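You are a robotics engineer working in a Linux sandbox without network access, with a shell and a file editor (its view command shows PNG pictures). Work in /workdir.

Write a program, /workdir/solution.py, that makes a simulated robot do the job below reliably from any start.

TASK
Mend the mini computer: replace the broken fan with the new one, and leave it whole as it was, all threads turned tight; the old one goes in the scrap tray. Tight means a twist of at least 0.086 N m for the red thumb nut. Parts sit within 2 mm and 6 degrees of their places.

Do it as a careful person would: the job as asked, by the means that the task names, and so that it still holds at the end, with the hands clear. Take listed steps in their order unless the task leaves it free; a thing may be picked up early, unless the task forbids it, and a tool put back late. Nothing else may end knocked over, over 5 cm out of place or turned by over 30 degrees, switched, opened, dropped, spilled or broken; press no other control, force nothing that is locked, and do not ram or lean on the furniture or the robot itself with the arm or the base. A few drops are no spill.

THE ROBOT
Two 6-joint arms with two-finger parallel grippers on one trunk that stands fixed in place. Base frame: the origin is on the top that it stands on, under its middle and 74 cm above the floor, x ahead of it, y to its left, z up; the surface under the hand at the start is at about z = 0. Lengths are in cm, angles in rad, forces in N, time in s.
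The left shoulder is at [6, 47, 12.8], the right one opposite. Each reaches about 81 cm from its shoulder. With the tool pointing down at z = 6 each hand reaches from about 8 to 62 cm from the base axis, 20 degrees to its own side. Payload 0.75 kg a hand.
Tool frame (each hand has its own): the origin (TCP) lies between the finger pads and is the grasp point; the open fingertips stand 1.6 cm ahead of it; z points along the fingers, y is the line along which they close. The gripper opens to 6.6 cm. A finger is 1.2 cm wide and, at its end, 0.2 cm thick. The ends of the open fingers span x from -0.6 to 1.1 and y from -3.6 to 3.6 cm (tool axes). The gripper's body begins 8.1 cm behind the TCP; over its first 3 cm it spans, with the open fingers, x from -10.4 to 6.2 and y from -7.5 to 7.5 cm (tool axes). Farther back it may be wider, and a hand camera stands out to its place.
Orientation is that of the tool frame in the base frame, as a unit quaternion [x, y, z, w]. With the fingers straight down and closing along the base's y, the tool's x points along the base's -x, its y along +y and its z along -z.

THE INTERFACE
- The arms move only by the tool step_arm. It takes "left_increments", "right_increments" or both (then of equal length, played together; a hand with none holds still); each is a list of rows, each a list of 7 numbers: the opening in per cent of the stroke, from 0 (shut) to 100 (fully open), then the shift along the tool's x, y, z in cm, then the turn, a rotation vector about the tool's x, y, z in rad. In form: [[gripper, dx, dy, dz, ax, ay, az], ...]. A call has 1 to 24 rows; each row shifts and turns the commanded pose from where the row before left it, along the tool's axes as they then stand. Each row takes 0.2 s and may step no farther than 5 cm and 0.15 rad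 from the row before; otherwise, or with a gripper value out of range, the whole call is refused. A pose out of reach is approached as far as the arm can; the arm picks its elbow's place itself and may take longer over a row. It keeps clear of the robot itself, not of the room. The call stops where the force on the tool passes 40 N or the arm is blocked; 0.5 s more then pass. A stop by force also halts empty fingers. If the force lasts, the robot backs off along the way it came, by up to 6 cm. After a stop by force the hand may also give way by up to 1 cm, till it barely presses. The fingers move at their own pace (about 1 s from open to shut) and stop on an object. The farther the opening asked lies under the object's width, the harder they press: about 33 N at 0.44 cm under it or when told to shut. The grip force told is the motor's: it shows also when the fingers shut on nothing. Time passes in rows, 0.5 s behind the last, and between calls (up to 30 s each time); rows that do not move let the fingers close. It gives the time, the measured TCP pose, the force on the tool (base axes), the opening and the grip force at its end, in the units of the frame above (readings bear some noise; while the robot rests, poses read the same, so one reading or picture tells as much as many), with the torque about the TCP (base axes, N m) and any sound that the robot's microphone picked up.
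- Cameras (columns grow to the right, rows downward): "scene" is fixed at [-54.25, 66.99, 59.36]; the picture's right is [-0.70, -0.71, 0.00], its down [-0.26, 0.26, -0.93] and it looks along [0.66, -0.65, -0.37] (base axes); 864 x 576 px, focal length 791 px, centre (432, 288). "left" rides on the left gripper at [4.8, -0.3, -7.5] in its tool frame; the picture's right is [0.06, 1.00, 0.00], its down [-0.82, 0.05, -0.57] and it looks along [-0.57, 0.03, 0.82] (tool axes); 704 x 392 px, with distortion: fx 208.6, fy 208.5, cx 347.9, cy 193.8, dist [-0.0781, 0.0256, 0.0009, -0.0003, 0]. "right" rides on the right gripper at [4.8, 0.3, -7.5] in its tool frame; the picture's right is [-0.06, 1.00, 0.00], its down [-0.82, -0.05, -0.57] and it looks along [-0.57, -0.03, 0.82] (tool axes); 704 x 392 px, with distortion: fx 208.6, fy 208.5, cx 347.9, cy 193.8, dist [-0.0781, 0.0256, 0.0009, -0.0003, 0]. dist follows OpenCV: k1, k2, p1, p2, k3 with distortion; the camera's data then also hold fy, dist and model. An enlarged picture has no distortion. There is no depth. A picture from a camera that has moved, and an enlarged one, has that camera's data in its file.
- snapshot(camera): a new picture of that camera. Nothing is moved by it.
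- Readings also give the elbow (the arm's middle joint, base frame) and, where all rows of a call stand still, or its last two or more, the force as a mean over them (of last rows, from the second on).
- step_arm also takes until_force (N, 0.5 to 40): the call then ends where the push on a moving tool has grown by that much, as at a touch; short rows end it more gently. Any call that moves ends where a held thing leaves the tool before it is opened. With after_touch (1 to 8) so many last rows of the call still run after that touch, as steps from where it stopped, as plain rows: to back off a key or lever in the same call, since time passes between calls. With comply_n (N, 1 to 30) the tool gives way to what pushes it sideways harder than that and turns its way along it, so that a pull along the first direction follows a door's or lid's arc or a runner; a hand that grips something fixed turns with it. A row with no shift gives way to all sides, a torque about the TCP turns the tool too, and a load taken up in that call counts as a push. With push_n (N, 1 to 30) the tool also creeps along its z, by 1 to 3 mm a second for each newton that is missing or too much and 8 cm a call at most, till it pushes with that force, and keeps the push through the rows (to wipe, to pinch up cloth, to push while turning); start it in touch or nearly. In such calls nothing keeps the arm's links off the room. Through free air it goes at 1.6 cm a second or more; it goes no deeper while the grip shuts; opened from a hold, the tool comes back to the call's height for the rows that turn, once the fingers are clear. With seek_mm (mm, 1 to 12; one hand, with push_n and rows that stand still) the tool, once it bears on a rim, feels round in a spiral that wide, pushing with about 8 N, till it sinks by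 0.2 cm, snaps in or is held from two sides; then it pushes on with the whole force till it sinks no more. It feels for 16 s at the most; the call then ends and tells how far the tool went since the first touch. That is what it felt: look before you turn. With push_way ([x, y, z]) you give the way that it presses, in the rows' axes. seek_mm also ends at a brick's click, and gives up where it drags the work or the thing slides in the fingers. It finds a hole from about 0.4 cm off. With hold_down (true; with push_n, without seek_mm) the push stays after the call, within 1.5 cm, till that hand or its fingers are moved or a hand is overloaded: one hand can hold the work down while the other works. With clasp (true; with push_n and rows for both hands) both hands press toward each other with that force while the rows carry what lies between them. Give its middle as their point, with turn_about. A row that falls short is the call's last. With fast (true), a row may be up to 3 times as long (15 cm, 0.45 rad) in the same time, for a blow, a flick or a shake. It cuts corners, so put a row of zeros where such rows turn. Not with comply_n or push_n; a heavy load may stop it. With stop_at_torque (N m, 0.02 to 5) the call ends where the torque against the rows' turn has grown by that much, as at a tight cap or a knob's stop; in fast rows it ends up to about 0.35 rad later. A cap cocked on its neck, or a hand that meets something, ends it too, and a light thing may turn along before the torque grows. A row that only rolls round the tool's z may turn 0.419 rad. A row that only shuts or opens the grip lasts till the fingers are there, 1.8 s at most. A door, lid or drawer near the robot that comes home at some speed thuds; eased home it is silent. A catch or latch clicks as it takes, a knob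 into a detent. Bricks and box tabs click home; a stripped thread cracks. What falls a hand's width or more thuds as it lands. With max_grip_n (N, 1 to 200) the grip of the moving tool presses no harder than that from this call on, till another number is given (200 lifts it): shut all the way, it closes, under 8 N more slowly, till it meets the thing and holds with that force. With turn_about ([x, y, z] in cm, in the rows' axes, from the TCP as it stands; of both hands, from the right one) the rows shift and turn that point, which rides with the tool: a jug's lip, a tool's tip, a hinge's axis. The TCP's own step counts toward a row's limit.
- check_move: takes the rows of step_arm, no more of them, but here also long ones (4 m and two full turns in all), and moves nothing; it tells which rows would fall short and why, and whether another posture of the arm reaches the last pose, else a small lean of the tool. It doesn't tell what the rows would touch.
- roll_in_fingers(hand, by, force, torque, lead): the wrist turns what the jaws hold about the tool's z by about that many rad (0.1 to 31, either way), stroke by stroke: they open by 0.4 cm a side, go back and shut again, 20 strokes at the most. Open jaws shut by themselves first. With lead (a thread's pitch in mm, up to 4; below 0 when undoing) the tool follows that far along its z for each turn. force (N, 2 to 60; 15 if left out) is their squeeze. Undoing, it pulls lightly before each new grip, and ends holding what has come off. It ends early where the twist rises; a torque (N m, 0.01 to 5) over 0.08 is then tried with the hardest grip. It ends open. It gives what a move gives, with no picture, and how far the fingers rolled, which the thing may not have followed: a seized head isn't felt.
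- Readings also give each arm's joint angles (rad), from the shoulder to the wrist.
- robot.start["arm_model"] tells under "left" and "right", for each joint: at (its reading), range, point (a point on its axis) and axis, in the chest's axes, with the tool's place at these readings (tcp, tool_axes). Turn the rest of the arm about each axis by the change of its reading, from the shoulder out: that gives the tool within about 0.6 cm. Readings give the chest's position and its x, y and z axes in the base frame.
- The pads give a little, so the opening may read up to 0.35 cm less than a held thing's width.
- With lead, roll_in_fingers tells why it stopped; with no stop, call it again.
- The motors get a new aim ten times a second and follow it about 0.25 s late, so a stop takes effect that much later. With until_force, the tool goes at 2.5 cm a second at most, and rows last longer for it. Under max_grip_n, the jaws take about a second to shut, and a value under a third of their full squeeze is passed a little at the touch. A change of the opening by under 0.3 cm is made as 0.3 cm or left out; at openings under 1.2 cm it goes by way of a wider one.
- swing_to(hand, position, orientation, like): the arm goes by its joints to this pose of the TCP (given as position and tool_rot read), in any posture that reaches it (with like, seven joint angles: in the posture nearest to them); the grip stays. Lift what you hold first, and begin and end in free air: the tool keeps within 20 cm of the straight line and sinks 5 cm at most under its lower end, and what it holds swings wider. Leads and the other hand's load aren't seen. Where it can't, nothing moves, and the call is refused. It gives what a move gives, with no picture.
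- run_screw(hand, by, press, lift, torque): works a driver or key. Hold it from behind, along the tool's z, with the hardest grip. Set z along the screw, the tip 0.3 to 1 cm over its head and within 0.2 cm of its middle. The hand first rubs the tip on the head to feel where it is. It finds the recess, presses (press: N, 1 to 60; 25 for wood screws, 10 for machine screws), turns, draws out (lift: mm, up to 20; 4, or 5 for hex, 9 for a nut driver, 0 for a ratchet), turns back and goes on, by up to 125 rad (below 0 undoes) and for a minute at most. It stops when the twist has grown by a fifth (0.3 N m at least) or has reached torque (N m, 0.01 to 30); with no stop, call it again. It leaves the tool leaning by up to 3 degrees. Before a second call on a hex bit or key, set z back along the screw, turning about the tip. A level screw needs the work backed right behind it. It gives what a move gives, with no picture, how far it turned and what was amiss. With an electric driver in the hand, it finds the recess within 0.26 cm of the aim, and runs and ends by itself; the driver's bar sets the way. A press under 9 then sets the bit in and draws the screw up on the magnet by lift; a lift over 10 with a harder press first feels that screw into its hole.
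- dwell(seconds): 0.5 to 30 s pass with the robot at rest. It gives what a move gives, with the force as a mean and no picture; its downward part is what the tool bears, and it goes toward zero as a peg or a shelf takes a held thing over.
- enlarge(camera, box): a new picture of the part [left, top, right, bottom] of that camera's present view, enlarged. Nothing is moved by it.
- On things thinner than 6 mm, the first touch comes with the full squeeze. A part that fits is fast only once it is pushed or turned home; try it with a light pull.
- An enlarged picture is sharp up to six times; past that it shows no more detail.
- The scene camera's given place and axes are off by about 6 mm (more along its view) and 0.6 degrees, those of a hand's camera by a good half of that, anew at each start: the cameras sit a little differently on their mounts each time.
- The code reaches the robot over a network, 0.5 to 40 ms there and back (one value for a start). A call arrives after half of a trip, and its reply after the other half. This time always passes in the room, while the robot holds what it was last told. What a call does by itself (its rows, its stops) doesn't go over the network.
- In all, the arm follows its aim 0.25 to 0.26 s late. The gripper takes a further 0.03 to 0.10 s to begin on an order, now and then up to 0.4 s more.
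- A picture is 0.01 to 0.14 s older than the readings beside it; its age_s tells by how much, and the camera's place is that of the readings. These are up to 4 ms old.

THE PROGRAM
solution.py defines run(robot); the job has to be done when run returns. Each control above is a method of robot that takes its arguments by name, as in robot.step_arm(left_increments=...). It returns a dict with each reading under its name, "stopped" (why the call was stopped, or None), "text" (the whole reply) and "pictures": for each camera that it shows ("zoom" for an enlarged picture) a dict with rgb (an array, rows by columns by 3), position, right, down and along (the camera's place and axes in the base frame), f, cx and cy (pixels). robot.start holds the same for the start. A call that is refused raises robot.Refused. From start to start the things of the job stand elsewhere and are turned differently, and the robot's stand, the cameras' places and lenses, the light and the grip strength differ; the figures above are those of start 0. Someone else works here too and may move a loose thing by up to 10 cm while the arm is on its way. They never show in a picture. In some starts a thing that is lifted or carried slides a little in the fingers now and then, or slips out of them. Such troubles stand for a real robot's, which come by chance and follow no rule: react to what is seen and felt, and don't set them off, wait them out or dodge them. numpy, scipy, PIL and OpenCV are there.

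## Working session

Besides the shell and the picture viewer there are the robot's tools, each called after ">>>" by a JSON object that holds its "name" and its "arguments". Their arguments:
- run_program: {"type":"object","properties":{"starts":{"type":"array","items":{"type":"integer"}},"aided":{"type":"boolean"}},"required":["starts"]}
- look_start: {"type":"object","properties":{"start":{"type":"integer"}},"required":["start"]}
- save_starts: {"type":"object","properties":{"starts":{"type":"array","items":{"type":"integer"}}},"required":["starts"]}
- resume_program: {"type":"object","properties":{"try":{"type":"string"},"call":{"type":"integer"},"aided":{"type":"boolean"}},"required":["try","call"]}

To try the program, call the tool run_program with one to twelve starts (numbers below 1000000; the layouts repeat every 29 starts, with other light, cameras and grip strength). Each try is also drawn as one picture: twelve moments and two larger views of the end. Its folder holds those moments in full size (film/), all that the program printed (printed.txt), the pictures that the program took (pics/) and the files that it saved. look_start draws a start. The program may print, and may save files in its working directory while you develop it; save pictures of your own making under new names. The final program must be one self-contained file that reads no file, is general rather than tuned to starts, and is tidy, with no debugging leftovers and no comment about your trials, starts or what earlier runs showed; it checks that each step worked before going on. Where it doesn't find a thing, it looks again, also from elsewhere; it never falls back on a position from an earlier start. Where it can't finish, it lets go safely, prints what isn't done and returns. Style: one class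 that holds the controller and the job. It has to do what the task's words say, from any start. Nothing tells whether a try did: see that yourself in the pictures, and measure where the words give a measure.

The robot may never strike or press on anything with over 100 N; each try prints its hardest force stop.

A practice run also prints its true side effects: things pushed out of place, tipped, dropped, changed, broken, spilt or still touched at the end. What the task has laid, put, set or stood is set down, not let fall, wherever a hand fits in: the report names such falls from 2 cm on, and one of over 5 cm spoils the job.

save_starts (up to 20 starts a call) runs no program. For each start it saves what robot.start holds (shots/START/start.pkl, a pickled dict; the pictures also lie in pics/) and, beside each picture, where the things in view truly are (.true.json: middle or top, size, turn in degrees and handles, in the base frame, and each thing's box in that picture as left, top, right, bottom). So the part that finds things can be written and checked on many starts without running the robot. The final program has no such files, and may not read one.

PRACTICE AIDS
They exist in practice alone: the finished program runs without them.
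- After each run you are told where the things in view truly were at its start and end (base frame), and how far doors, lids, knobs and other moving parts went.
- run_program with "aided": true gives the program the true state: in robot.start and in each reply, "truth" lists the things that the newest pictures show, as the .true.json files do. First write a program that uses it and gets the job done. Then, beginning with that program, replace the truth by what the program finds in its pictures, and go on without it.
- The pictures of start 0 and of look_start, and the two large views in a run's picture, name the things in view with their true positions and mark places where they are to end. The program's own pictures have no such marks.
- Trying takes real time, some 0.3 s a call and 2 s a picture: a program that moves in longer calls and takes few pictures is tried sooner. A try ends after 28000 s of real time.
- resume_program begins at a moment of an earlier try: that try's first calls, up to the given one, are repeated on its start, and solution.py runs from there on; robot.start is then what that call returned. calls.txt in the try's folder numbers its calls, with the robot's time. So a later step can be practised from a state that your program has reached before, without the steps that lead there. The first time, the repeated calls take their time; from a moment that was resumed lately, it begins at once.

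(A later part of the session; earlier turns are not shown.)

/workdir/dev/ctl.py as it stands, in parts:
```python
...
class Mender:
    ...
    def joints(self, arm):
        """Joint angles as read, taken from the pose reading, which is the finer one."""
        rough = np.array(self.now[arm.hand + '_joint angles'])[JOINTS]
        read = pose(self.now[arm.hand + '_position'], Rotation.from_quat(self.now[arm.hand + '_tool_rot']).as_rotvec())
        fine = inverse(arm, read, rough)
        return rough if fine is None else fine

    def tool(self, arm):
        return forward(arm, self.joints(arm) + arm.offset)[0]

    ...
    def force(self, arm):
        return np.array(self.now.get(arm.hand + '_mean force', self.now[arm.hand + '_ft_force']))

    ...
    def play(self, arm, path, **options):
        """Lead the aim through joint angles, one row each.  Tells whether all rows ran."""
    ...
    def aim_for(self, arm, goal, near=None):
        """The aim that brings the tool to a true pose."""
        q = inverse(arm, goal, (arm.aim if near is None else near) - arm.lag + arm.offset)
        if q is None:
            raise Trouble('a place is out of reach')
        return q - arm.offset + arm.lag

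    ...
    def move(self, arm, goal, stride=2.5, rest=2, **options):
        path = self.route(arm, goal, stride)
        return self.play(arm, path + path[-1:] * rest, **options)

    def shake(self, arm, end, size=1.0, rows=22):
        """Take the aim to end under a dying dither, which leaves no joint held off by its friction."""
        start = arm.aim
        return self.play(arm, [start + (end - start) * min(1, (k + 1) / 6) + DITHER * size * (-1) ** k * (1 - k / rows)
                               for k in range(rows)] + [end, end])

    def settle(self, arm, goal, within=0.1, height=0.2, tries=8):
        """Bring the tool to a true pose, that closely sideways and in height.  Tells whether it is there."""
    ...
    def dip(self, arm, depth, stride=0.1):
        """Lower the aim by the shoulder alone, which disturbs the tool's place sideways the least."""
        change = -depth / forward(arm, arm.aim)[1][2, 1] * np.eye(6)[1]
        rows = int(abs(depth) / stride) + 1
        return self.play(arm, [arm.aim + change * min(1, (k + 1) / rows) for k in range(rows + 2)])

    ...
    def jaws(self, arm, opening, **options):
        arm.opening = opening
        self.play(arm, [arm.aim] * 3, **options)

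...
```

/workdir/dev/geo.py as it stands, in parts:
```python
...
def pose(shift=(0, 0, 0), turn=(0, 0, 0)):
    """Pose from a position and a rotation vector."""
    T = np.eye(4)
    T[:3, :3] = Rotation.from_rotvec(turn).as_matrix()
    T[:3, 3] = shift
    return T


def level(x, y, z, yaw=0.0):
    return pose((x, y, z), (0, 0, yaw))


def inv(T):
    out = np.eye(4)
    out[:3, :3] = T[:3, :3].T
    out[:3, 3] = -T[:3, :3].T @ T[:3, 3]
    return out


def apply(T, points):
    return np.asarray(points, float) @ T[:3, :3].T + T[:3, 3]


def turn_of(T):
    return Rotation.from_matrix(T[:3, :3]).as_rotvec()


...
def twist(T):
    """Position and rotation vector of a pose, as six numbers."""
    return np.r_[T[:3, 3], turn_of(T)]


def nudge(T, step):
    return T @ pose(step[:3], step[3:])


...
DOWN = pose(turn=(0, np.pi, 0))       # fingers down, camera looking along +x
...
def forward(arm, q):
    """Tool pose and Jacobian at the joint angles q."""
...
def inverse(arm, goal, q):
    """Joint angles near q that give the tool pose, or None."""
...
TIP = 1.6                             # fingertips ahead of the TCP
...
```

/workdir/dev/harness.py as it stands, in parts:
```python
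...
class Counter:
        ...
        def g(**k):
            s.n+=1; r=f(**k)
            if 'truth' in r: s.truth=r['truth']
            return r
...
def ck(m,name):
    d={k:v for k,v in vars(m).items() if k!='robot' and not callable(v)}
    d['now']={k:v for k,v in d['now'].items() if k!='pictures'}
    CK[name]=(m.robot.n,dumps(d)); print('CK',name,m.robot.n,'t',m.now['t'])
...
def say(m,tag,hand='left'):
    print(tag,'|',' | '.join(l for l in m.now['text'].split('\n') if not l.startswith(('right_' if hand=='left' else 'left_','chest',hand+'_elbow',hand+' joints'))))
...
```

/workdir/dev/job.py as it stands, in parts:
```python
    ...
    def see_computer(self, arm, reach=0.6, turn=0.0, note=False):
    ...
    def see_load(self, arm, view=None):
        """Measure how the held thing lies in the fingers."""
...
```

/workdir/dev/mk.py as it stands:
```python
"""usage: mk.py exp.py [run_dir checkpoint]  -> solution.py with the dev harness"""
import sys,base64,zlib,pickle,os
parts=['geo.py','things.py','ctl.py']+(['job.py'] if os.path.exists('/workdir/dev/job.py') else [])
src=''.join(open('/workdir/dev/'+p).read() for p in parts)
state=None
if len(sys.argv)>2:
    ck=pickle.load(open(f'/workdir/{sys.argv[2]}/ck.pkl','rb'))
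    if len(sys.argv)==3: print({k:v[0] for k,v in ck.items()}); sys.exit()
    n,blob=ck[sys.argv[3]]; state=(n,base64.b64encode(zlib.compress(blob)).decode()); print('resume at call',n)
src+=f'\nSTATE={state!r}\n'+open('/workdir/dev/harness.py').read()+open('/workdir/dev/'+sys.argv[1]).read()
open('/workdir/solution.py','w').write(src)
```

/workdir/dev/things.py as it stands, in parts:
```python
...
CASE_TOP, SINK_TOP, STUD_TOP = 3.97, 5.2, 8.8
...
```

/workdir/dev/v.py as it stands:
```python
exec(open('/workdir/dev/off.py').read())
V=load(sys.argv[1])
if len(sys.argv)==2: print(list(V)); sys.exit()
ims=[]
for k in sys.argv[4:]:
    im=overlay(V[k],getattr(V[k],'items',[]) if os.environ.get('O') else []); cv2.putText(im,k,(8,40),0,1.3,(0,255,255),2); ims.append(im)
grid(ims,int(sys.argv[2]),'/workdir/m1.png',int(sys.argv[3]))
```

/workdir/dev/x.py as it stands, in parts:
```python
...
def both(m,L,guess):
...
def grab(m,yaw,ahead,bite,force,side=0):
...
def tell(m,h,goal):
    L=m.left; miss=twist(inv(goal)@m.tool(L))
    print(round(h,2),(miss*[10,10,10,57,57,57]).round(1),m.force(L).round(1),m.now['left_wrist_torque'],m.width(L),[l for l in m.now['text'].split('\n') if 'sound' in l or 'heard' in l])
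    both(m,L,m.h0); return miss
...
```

```bash
cd /workdir; cat > dev/x12.py <<'EOF'
STIFFNESS=np.array([43,265,227,78,37,10.4])
LOG=[]
def give(arm,q,at):
    T,J=forward(arm,q); Jz=J[2]+np.cross(J[3:].T,at-T[:3,3])[:,2]
    return Jz/100/STIFFNESS, Jz@(Jz/100/STIFFNESS)
def log(m,arm): LOG.append((arm.hand,arm.aim-arm.lag,m.joints(arm),forward(arm,m.joints(arm))[1],m.force(arm),m.now[arm.hand+'_wrist_torque']))
def lean(arm,p,tilt,spin=0):
    out=np.array(p[:2])-arm.points[0,:2]; a=np.arctan2(out[1],out[0])+spin
    return level(*p,a)@pose(turn=(0,-tilt,0))@DOWN@pose((-.87,0,-TIP))
def scene(m):
    m.robot.enlarge(camera='scene',box=[150,130,600,430])
def swing(m,arm,goal,near):
    q=inverse(arm,goal,near)-arm.offset; T=forward(arm,q)[0]; print('swing',q)
    m.now=m.robot.swing_to(hand=arm.hand,position=T[:3,3].tolist(),orientation=Rotation.from_matrix(T[:3,:3]).as_quat().tolist(),like=np.insert(q,2,0).tolist())
    arm.aim=q; say(m,'swung',arm.hand)
def hold(m,p,force):
    R=m.right; p=apply(m.pc,(*p,CASE_TOP)); g=lean(R,p,np.radians(62))
    m.jaws(R,0,max_grip_n=8)
    out=p[:2]-R.points[0,:2]
    swing(m,R,level(0,0,9)@g@pose((0,0,-7)),[np.arctan2(out[1],out[0])*0+R.aim[0],.3,1.9,0,-.4,0])
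    m.move(R,level(0,0,3)@g,1); m.settle(R,level(0,0,2)@g,.3,.3)
    m.move(R,level(0,0,-.5)@g,.3); log(m,R)
    print('touch',(twist(inv(g)@m.tool(R))*[10,10,10,57,57,57]).round(1),m.force(R))
    base=R.aim.copy(); d,c=give(R,base,p); print('give',d,c)
    for F in np.arange(5,force+1,5):
        m.play(R,[R.aim+(base-d*F-R.aim)*min(1,k/4) for k in range(1,7)]); log(m,R)
        T=m.tool(R); print(F,(apply(T,(.87,0,TIP))-p).round(2),np.degrees(turn_of(inv(g)@T)).round(1),m.force(R),m.joints(R))
    scene(m); m.rel=(base,g)
def release(m):
    R=m.right; base,g=m.rel
    m.play(R,[R.aim+(base-R.aim)*min(1,k/8) for k in range(1,10)])
    m.move(R,level(0,0,9)@g@pose((0,0,-7)),1.5)
    swing(m,R,level(28,-40,28)@DOWN,[.4,0,1.3,0,1.8,.4])
def drive(m,L,G,h1,step,limit=30):
    fix=np.zeros(6); F=0; z=lambda:-(inv(G(0))@m.tool(L))[2,3]
    for k in range(22):
        h=z()+step; q=m.aim_for(L,nudge(G(h),fix)); d,c=give(L,q,apply(m.pc,(-2,-2,6+h)))
        if not m.shake(L,q+d*F,.5,8): break
        log(m,L); print('F',round(F,1),end=' ')
        miss=tell(m,h,G(h)); fix-=miss*[.5,.5,0,.5,.5,.5]; F+=miss[2]/c
        if (z()-h1)*step>0 or abs(m.force(L)[2])>limit: break
def exp(m):
    L=m.left; R=m.right
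    grip=grab(m,np.pi/2,-1.2,1.1,200)
    hold(m,(-1.5,-4.5),25)
    both(m,L,m.h0)
    G=lambda h:m.pc@level(0,0,h)@grip
    drive(m,L,G,4.2,.45)
    m.stack.remove(m.old_fan); m.move(L,G(6),.5)
    release(m); ck(m,'out')
    m.see_load(L,m.see_computer(L))
    for z in (4.2,4.0):
        m.settle(L,m.pc@level(0,0,5.2+z)@inv(L.hold),.06,.2,20); m.see_load(L,m.see_computer(L))
    G=lambda h:m.pc@level(0,0,5.2+h)@inv(hold0)
    hold0=L.hold.copy()
    m.dip(L,1.3); tell(m,3,G(3))
    drive(m,L,G,-.3,-.45)
    pickle.dump(LOG,open('log.pkl','wb'))
EOF
cat dev/both.py dev/x12.py > dev/x.py; python3 dev/mk.py x.py runs/020_start1 fa
```

```text
resume at call 176
```

>>> {"name": "resume_program", "arguments": {"try": "runs/020_start1", "call": 176, "aided": true}}

```text
start 1: the program ran to its end; ended at 602 s after 68 calls; force stops 0; side effects: mc fan old is still touched; picture: runs/024_start1/film.png
truly, at the start (base frame, cm): mini computer middle [22.3, 14.4, 4.4], turned -45.0 degrees; new fan middle [40.8, 3.9, 0.8], turned 122.0 degrees; dust filter middle [22.3, 14.4, 7.0], turned -45.0 degrees; finger guard middle [22.3, 14.4, 7.5], turned -45.0 degrees; red thumb nut middle [19.4, 14.4, 8.3], turned -45.0 degrees; red thumb nut middle [25.1, 14.4, 8.3], turned -45.0 degrees; broken fan middle [22.3, 14.4, 5.9], turned -45.0 degrees; scrap tray top [27.5, -17.3, 0.4], turned -58.0 degrees; scrap tray middle [27.5, -17.3, 1.4], turned -58.0 degrees
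truly, at the end (base frame, cm): mini computer middle [22.0, 14.9, 4.9], turned -40.0 degrees; new fan middle [40.8, 3.9, 0.8], turned 122.0 degrees; dust filter middle [29.0, 32.8, 0.3], turned -43.0 degrees; finger guard middle [18.9, 30.9, 0.3], turned -43.0 degrees; red thumb nut middle [6.6, 26.9, 0.6], turned -71.0 degrees; red thumb nut middle [4.6, 21.0, 0.6], turned -82.0 degrees; broken fan middle [22.0, 15.1, 10.5], turned -44.0 degrees; scrap tray top [27.5, -17.3, 0.4], turned -58.0 degrees; scrap tray middle [27.5, -17.3, 1.4], turned -58.0 degrees; leaflet middle [57.6, 9.4, 13.3], turned -91.0 degrees
.0]
F 27.2 2.4 [-1.  -0.3 -2.7  0.4  0.3 -0.2] [  2.7  -0.4 -19.9] [0.06, 0.26, -0.08] 4.88 []
      13 1.0 0.98 fan/pc [ 0.1  0.1 25.4 -6.7 -0.4  0.3] fan/grip [-0.1 -0.2 -2.1 -6.4  0.3  0.2] pc [ 0.  -0.1 -0.2 -0.   0.1 -0. ] studs [23.2, 27.7]
F 23.7 3.13 [-2.2  1.3  2.8 -0.2  0.1 -0.9] [  2.1  -0.9 -24.3] [0.07, 0.18, 0.08] 4.88 []
      14 1.0 1.0 fan/pc [-0.3  0.5 26.4 -7.2  0.3 -0.5] fan/grip [-0.1 -0.2 -2.1 -6.5  0.4  0.1] pc [-1.3  1.6  0.5  0.5  0.   1.4] studs [23.9, 29.1]
F 27.3 3.29 [-1.4  1.3  2.7 -0.4  0.1 -0.7] [  2.   -0.8 -27.8] [0.15, 0.13, 0.25] 4.88 []
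      15 1.0 0.98 fan/pc [-0.4  0.6 27.7 -7.9  0.6 -0.6] fan/grip [-0.1 -0.2 -2.1 -6.6  0.4  0.2] pc [-1.3  1.7  1.   1.2  0.1  1.4] studs [24.9, 30.8]
F 30.7 3.48 [ 0.5  1.3  1.6 -0.4 -0.  -0.4] [  1.2   0.4 -28.1] [0.19, 0.2, 0.3] 4.88 []
      16 1.0 0.98 fan/pc [-0.4  0.9 29.4 -9.   0.7 -0.8] fan/grip [-0.1 -0.2 -2.2 -6.6  0.5  0.2] pc [-1.3  1.3  2.1  2.3  0.   1.3] studs [26.2, 32.8]
F 32.8 3.76 [ 1.1  1.   2.2 -0.5 -0.  -0.1] [  1.5  -1.1 -23.5] [0.09, 0.27, 0.22] 4.88 []
      17 1.0 0.97 fan/pc [ -0.3   1.2  31.  -10.1   0.8  -1. ] fan/grip [-0.1 -0.3 -2.4 -7.2  0.6  0.2] pc [-1.3  1.4  2.6  2.9  0.2  1.3] studs [27.3, 34.9]
F 35.6 3.99 [ 1.8  1.5  1.3 -0.4 -0.1  0.6] [  0.4   0.2 -24.3] [0.18, 0.26, -0.01] 4.88 []
      18 1.0 0.98 fan/pc [ -0.4   1.9  33.  -12.1   1.   -2. ] fan/grip [-0.2 -0.3 -2.8 -8.3  0.8  0.2] pc [-1.3  1.6  3.4  3.8  0.1  1.5] studs [28.7, 37.7]
F 37.3 4.31 [ 2.4  1.5 -1.1 -0.2  0.1  0.8] [  0.2   1.  -23.3] [0.19, 0.26, 0.01] 4.88 []
      19 1.0 0.98 fan/pc [ -0.5   2.9  36.1 -16.3   1.3  -2.4] fan/grip [ -0.2  -0.5  -4.  -11.4   1.4   0.1] pc [-1.4  1.6  4.6  4.8  0.2  1.5] studs [30.5, 42.4]
swing [ 0.308 -0.408  1.802  0.     1.748 -0.303]
swung | t: 601.9 | right_position: [27.98, -39.91, 27.22] | right_tool_rot: [-0.004, 1.0, -0.003, -0.013] | right_ft_force: [-0.5, 0.0, -2.8] | right_wrist_torque: [0.07, -0.04, 0.05] | right_gripper_width: 0.08 | right_finger_force: 0.0 | right_joint angles: [0.312, -0.394, 0.0, 1.819, 0.0, 1.745, 0.302]
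CK out 243 t 601.9
  tracking 0.5555555555555556
Traceback (most recent call last):
  File "solution.py", line 790, in run
    try: exp(m)
         ~~~^^^
  File "solution.py", line 875, in exp
    m.see_load(L,m.see_computer(L))
                 ~~~~~~~~~~~~~~^^^
  File "solution.py", line 577, in see_computer
    raise Trouble('the computer is not to be seen')
<run_path>.Trouble: the computer is not to be seen
```

```bash
cd /workdir; head -42 runs/024_start1/printed.txt | cut -c1-420; python3 dev/v.py 024_start1 2 900 3 11 13 19
```

```text
 pc 0 0.99 [22.941 14.583  7.833] [-41.992   0.099]
  settle 2 [-0.2  0.5  0.3  0.2 -0.2  0.1]
 pc 1 0.97 [22.913 14.609  7.82 ] [-42.028   0.222]
  settle 3 [-0.6  0.2  0.5 -0.2 -0.1 -0.1]
  shut 4.88 32.6 [ 0.043 -0.515 -0.109]
      2 1.0 0.94 fan/pc [ 0.1 -0.2  0.  -0.1 -0.1 -0. ] fan/grip [-0.  -0.1  0.1 -0.1  0.1 -0.1] pc [ 0.1 -0.   0.2 -0.1 -0.  -0.1] studs [0.1, 0.0]
swing [ 1.358  0.125  1.957 -0.002 -0.021  0.003]
swung | t: 503.8 | right_position: [17.46, 5.08, 17.17] | right_tool_rot: [-0.538, 0.673, 0.319, 0.394] | right_ft_force: [0.5, 0.4, 1.9] | right_wrist_torque: [-0.1, 0.01, 0.0] | right_gripper_width: 0.08 | right_finger_force: 0.1 | right_joint angles: [1.354, 0.131, 0.0, 1.958, -0.002, -0.01, 0.007]
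  settle 6 [ 2.3  0.2 -0.3 -0.   0.3  0.1]
touch [-9.1  0.2 -1.7 -0.  -1.5  0.1] [-0.03 -1.8   4.38]
give [ 0.    -0.002 -0.002  0.    -0.005 -0.   ] 0.3029479486490856
5 [-0.06  0.33  0.88] [-0.3 -1.4 -0.3] [-0.66 -0.97 10.41] [ 1.358  0.523  1.8   -0.021 -0.287 -0.011]
10 [0.11 0.26 0.87] [ 0.2 -0.9  0.4] [-0.35 -1.68 16.11] [ 1.358  0.521  1.797  0.012 -0.275  0.01 ]
15 [0.03 0.24 0.88] [ 0.  -0.6 -0.1] [-0.51 -1.31 21.83] [ 1.359  0.519  1.796  0.006 -0.266  0.012]
20 [-0.01  0.14  0.86] [ 0.1 -0.  -0.2] [-1.15 -1.56 28.5 ] [ 1.36   0.516  1.795  0.015 -0.251  0.022]
25 [0.13 0.06 0.84] [0.4 0.4 0.2] [ 0.27 -0.86 34.37] [ 1.359  0.514  1.793  0.034 -0.24   0.034]
      3 1.0 0.99 fan/pc [-0.  -0.1  0.2 -0.1 -0.4  0.2] fan/grip [-0.  -0.1  0.1  0.1  0.1  0. ] pc [ 0.1 -0.1  0.1 -0.1 -0.  -0. ] studs [0.3, 0.1]
F 0 0.42 [-0.6 -0.2  4.6 -0.1  0.1 -0.1] [-0.3 -1.4 -7.8] [-0.25, -0.38, 0.03] 4.88 []
      4 1.0 0.99 fan/pc [-0.  -0.2  0.1  0.1 -0.1  0.1] fan/grip [-0.  -0.1  0.1  0.1  0.1 -0. ] pc [ 0.2 -0.1  0.1 -0.1 -0.1 -0.1] studs [0.2, 0.1]
F 6.1 0.41 [-0.5 -0.2  4.5 -0.2 -0.2 -0.1] [  1.5  -3.7 -11.7] [-0.25, -0.4, 0.01] 4.88 []
      5 1.0 1.0 fan/pc [ 0.1 -0.2  0.2  0.4 -0.   0. ] fan/grip [-0.  -0.1  0.1  0.2  0.   0. ] pc [ 0.1 -0.1  0.1 -0.1 -0.  -0. ] studs [0.4, 0.1]
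F 12.0 0.41 [-0.5  0.1  4.  -0.3 -0.2 -0.1] [  2.6  -3.1 -13.3] [-0.17, -0.38, 0.07] 4.88 []
      6 1.0 1.0 fan/pc [-0.2 -0.2  1.1  0.5  0.1 -0. ] fan/grip [-0.  -0.1  0.1  0.2  0.   0. ] pc [ 0.  -0.1 -0.3 -0.1 -0.  -0. ] studs [1.2, 0.9]
F 17.2 0.46 [-0.5 -0.   4.  -0.3 -0.3  0.2] [  2.   -2.6 -15.6] [-0.23, -0.44, -0.07] 4.88 []
      7 1.0 1.0 fan/pc [-0.1 -0.2  1.6  0.5  0.  -0.3] fan/grip [-0.  -0.1  0.1  0.2 -0.  -0. ] pc [ 0.1 -0.  -0.3 -0.1 -0.  -0. ] studs [1.8, 1.4]
F 22.5 0.51 [-0.6  0.1  2.7 -0.2 -0.3  0.2] [  1.9  -3.5 -19.5] [-0.2, -0.4, -0.01] 4.88 []
      8 1.0 1.0 fan/pc [-0.1 -0.1  3.1 -0.1 -0.2 -0.3] fan/grip [-0.  -0.1 -0.1 -0.4 -0.  -0. ] pc [-0.1 -0.1 -0.2 -0.1  0.  -0. ] studs [3.1, 3.1]
F 26.1 0.69 [-0.8 -0.1  1.2  0.  -0.1  0.2] [  1.5  -2.  -20.3] [-0.17, -0.53, -0.05] 4.88 []
      9 1.0 1.0 fan/pc [ 0.2  0.   6.2 -0.6 -0.4 -0.3] fan/grip [-0.  -0.1 -0.2 -0.8 -0.1 -0. ] pc [-0.2 -0.  -0.1 -0.1  0.  -0. ] studs [6.1, 6.3]
F 27.7 1.02 [-0.6 -0.1  0.   0.  -0.1  0.2] [  1.8  -1.8 -21.6] [-0.16, -0.51, -0.03] 4.88 []
      10 1.0 0.99 fan/pc [ 0.1 -0.2 10.5 -0.6 -0.4 -0.2] fan/grip [-0.  -0.1 -0.2 -0.7 -0.1 -0. ] pc [-0.1 -0.1  0.  -0.1  0.  -0.1] studs [10.4, 10.6]
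F 27.7 1.47 [-0.5 -0.1 -0.5 -0.1 -0.1  0.1] [  1.   -0.2 -21.3] [-0.14, -0.5, -0.1] 4.88 []
      11 1.0 0.99 fan/pc [-0.  -0.2 15.5 -0.5 -0.5 -0.1] fan/grip [-0.1 -0.1 -0.2 -0.7 -0.1  0.1] pc [-0.2 -0.1  0.  -0.1  0.2 -0.1] studs [15.5, 15.5]
F 27.1 1.96 [-0.5 -0.3  0.1  0.1 -0.  -0. ] [  1.3  -0.6 -20.7] [-0.14, -0.5, -0.09] 4.88 []
      12 1.0 0.97 fan/pc [ 0.  -0.2 20.  -0.6 -0.6 -0.1] fan/grip [-0.  -0.1 -0.2 -0.6 -0.1  0. ] pc [ 0.  -0.2 -0.1 -0.1  0.2  0. ] studs [20.0, 20.0]
F 27.2 2.4 [-1.  -0.3 -2.7  0.4  0.3 -0.2] [  2.7  -0.4 -19.9] [0.06, 0.26, -0.08] 4.88 []
      13 1.0 0.98 fan/pc [ 0.1  0.1 25.4 -6.7 -0.4  0.3] fan/grip [-0.1 -0.2 -2.1 -6.4  0.3  0.2] pc [ 0.  -0.1 -0.2 -0.   0.1 -0. ] studs [23.2, 27.7]
F 23.7 3.13 [-2.2  1.3  2.8 -0.2  0.1 -0.9] [  2.1  -0.9 -24.3] [0.07, 0.18, 0.08] 4.88 []
      14 1.0 1.0 fan/pc [-0.3  0.5 26.4 -7.2  0.3 -0.5] fan/grip [-0.1 -0.2 -2.1 -6.5  0.4  0.1] pc [-1.3  1.6  0.5  0.5  0.   1.4] studs [23.9, 29.1]
F 27.3 3.29 [-1.4  1.3  2.7 -0.4  0.1 -0.7] [  2.   -0.8 -27.8] [0.15, 0.13, 0.25] 4.88 []
      15 1.0 0.98 fan/pc [-0.4  0.6 27.7 -7.9  0.6 -0.6] fan/grip [-0.1 -0.2 -2.1 -6.6  0.4  0.2] pc [-1.3  1.7  1.   1.2  0.1  1.4] studs [24.9, 30.8]
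F 30.7 3.48 [ 0.5  1.3  1.6 -0.4 -0.  -0.4] [  1.2   0.4 -28.1] [0.19, 0.2, 0.3] 4.88 []
```

View /workdir/m1.png

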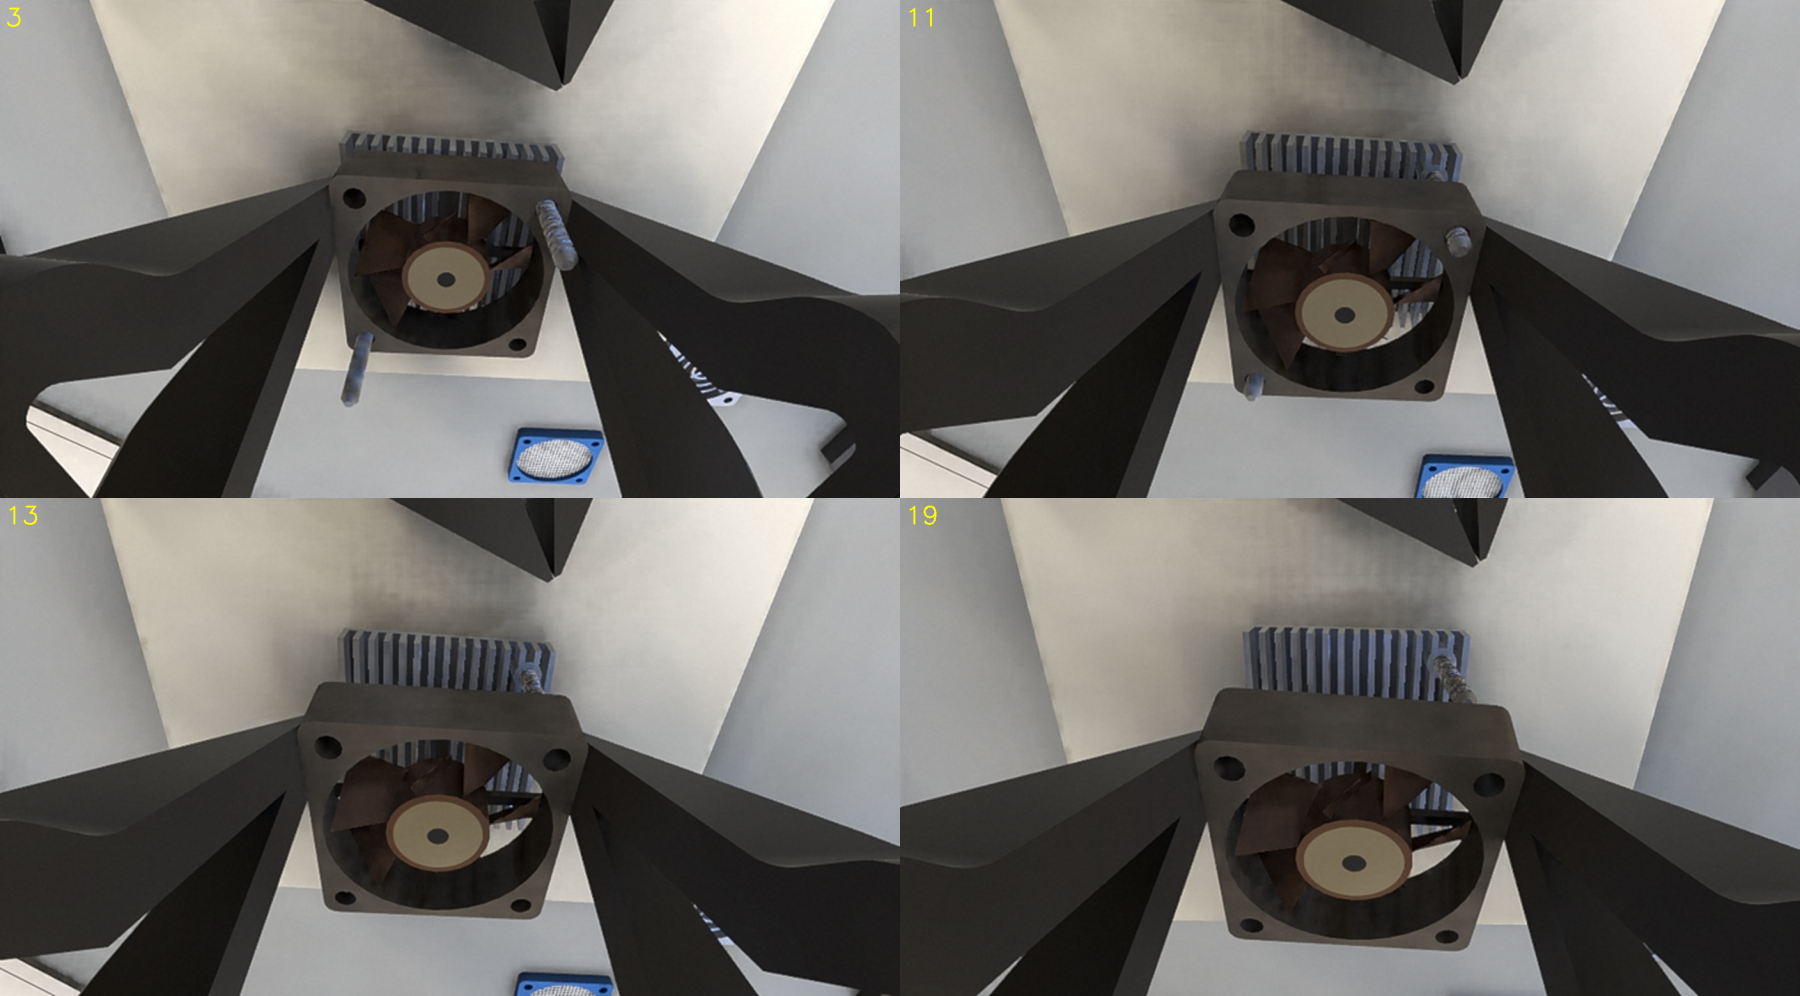

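```bash
cd /workdir; ls; ls dev; wc -l dev/*.py
```

```text
dev
m1.png
m2.png
pics
runs
shots
solution.py
start0
summ.py
T2.npy
Ts.pkl
a1.py
a2.py
a3.py
a4.py
a5.py
a6.py
a7.py
b1.py
b2.py
b3.py
b4.py
b5.py
b6.py
both.py
c1.py
c2.py
c3.py
c4.py
c5.py
ctl.py
e1.py
e2.py
e3.py
e4.py
geo.py
harness.py
job.py
kin.py
mk.py
mont.py
off.py
things.py
v.py
vis0.py
x.py
x1.py
x10.py
x11.py
x12.py
x2.py
x3.py
x4.py
x5.py
x6.py
x7.py
x8.py
x9.py
    17 dev/a1.py
    22 dev/a2.py
    42 dev/a3.py
    16 dev/a4.py
     8 dev/a5.py
    11 dev/a6.py
    52 dev/a7.py
     8 dev/b1.py
    18 dev/b2.py
    22 dev/b3.py
    26 dev/b4.py
    26 dev/b5.py
    16 dev/b6.py
    32 dev/both.py
     9 dev/c1.py
     8 dev/c2.py
    17 dev/c3.py
     8 dev/c4.py
     9 dev/c5.py
   173 dev/ctl.py
    32 dev/e1.py
    32 dev/e2.py
    30 dev/e3.py
    11 dev/e4.py
   324 dev/geo.py
    37 dev/harness.py
   216 dev/job.py
    32 dev/kin.py
    11 dev/mk.py
     8 dev/mont.py
    51 dev/off.py
    40 dev/things.py
     7 dev/v.py
    59 dev/vis0.py
    90 dev/x.py
    42 dev/x1.py
    42 dev/x10.py
    30 dev/x11.py
    58 dev/x12.py
    31 dev/x2.py
    24 dev/x3.py
    17 dev/x4.py
    51 dev/x5.py
    40 dev/x6.py
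    23 dev/x7.py
    43 dev/x8.py
    73 dev/x9.py
  1994 total
```

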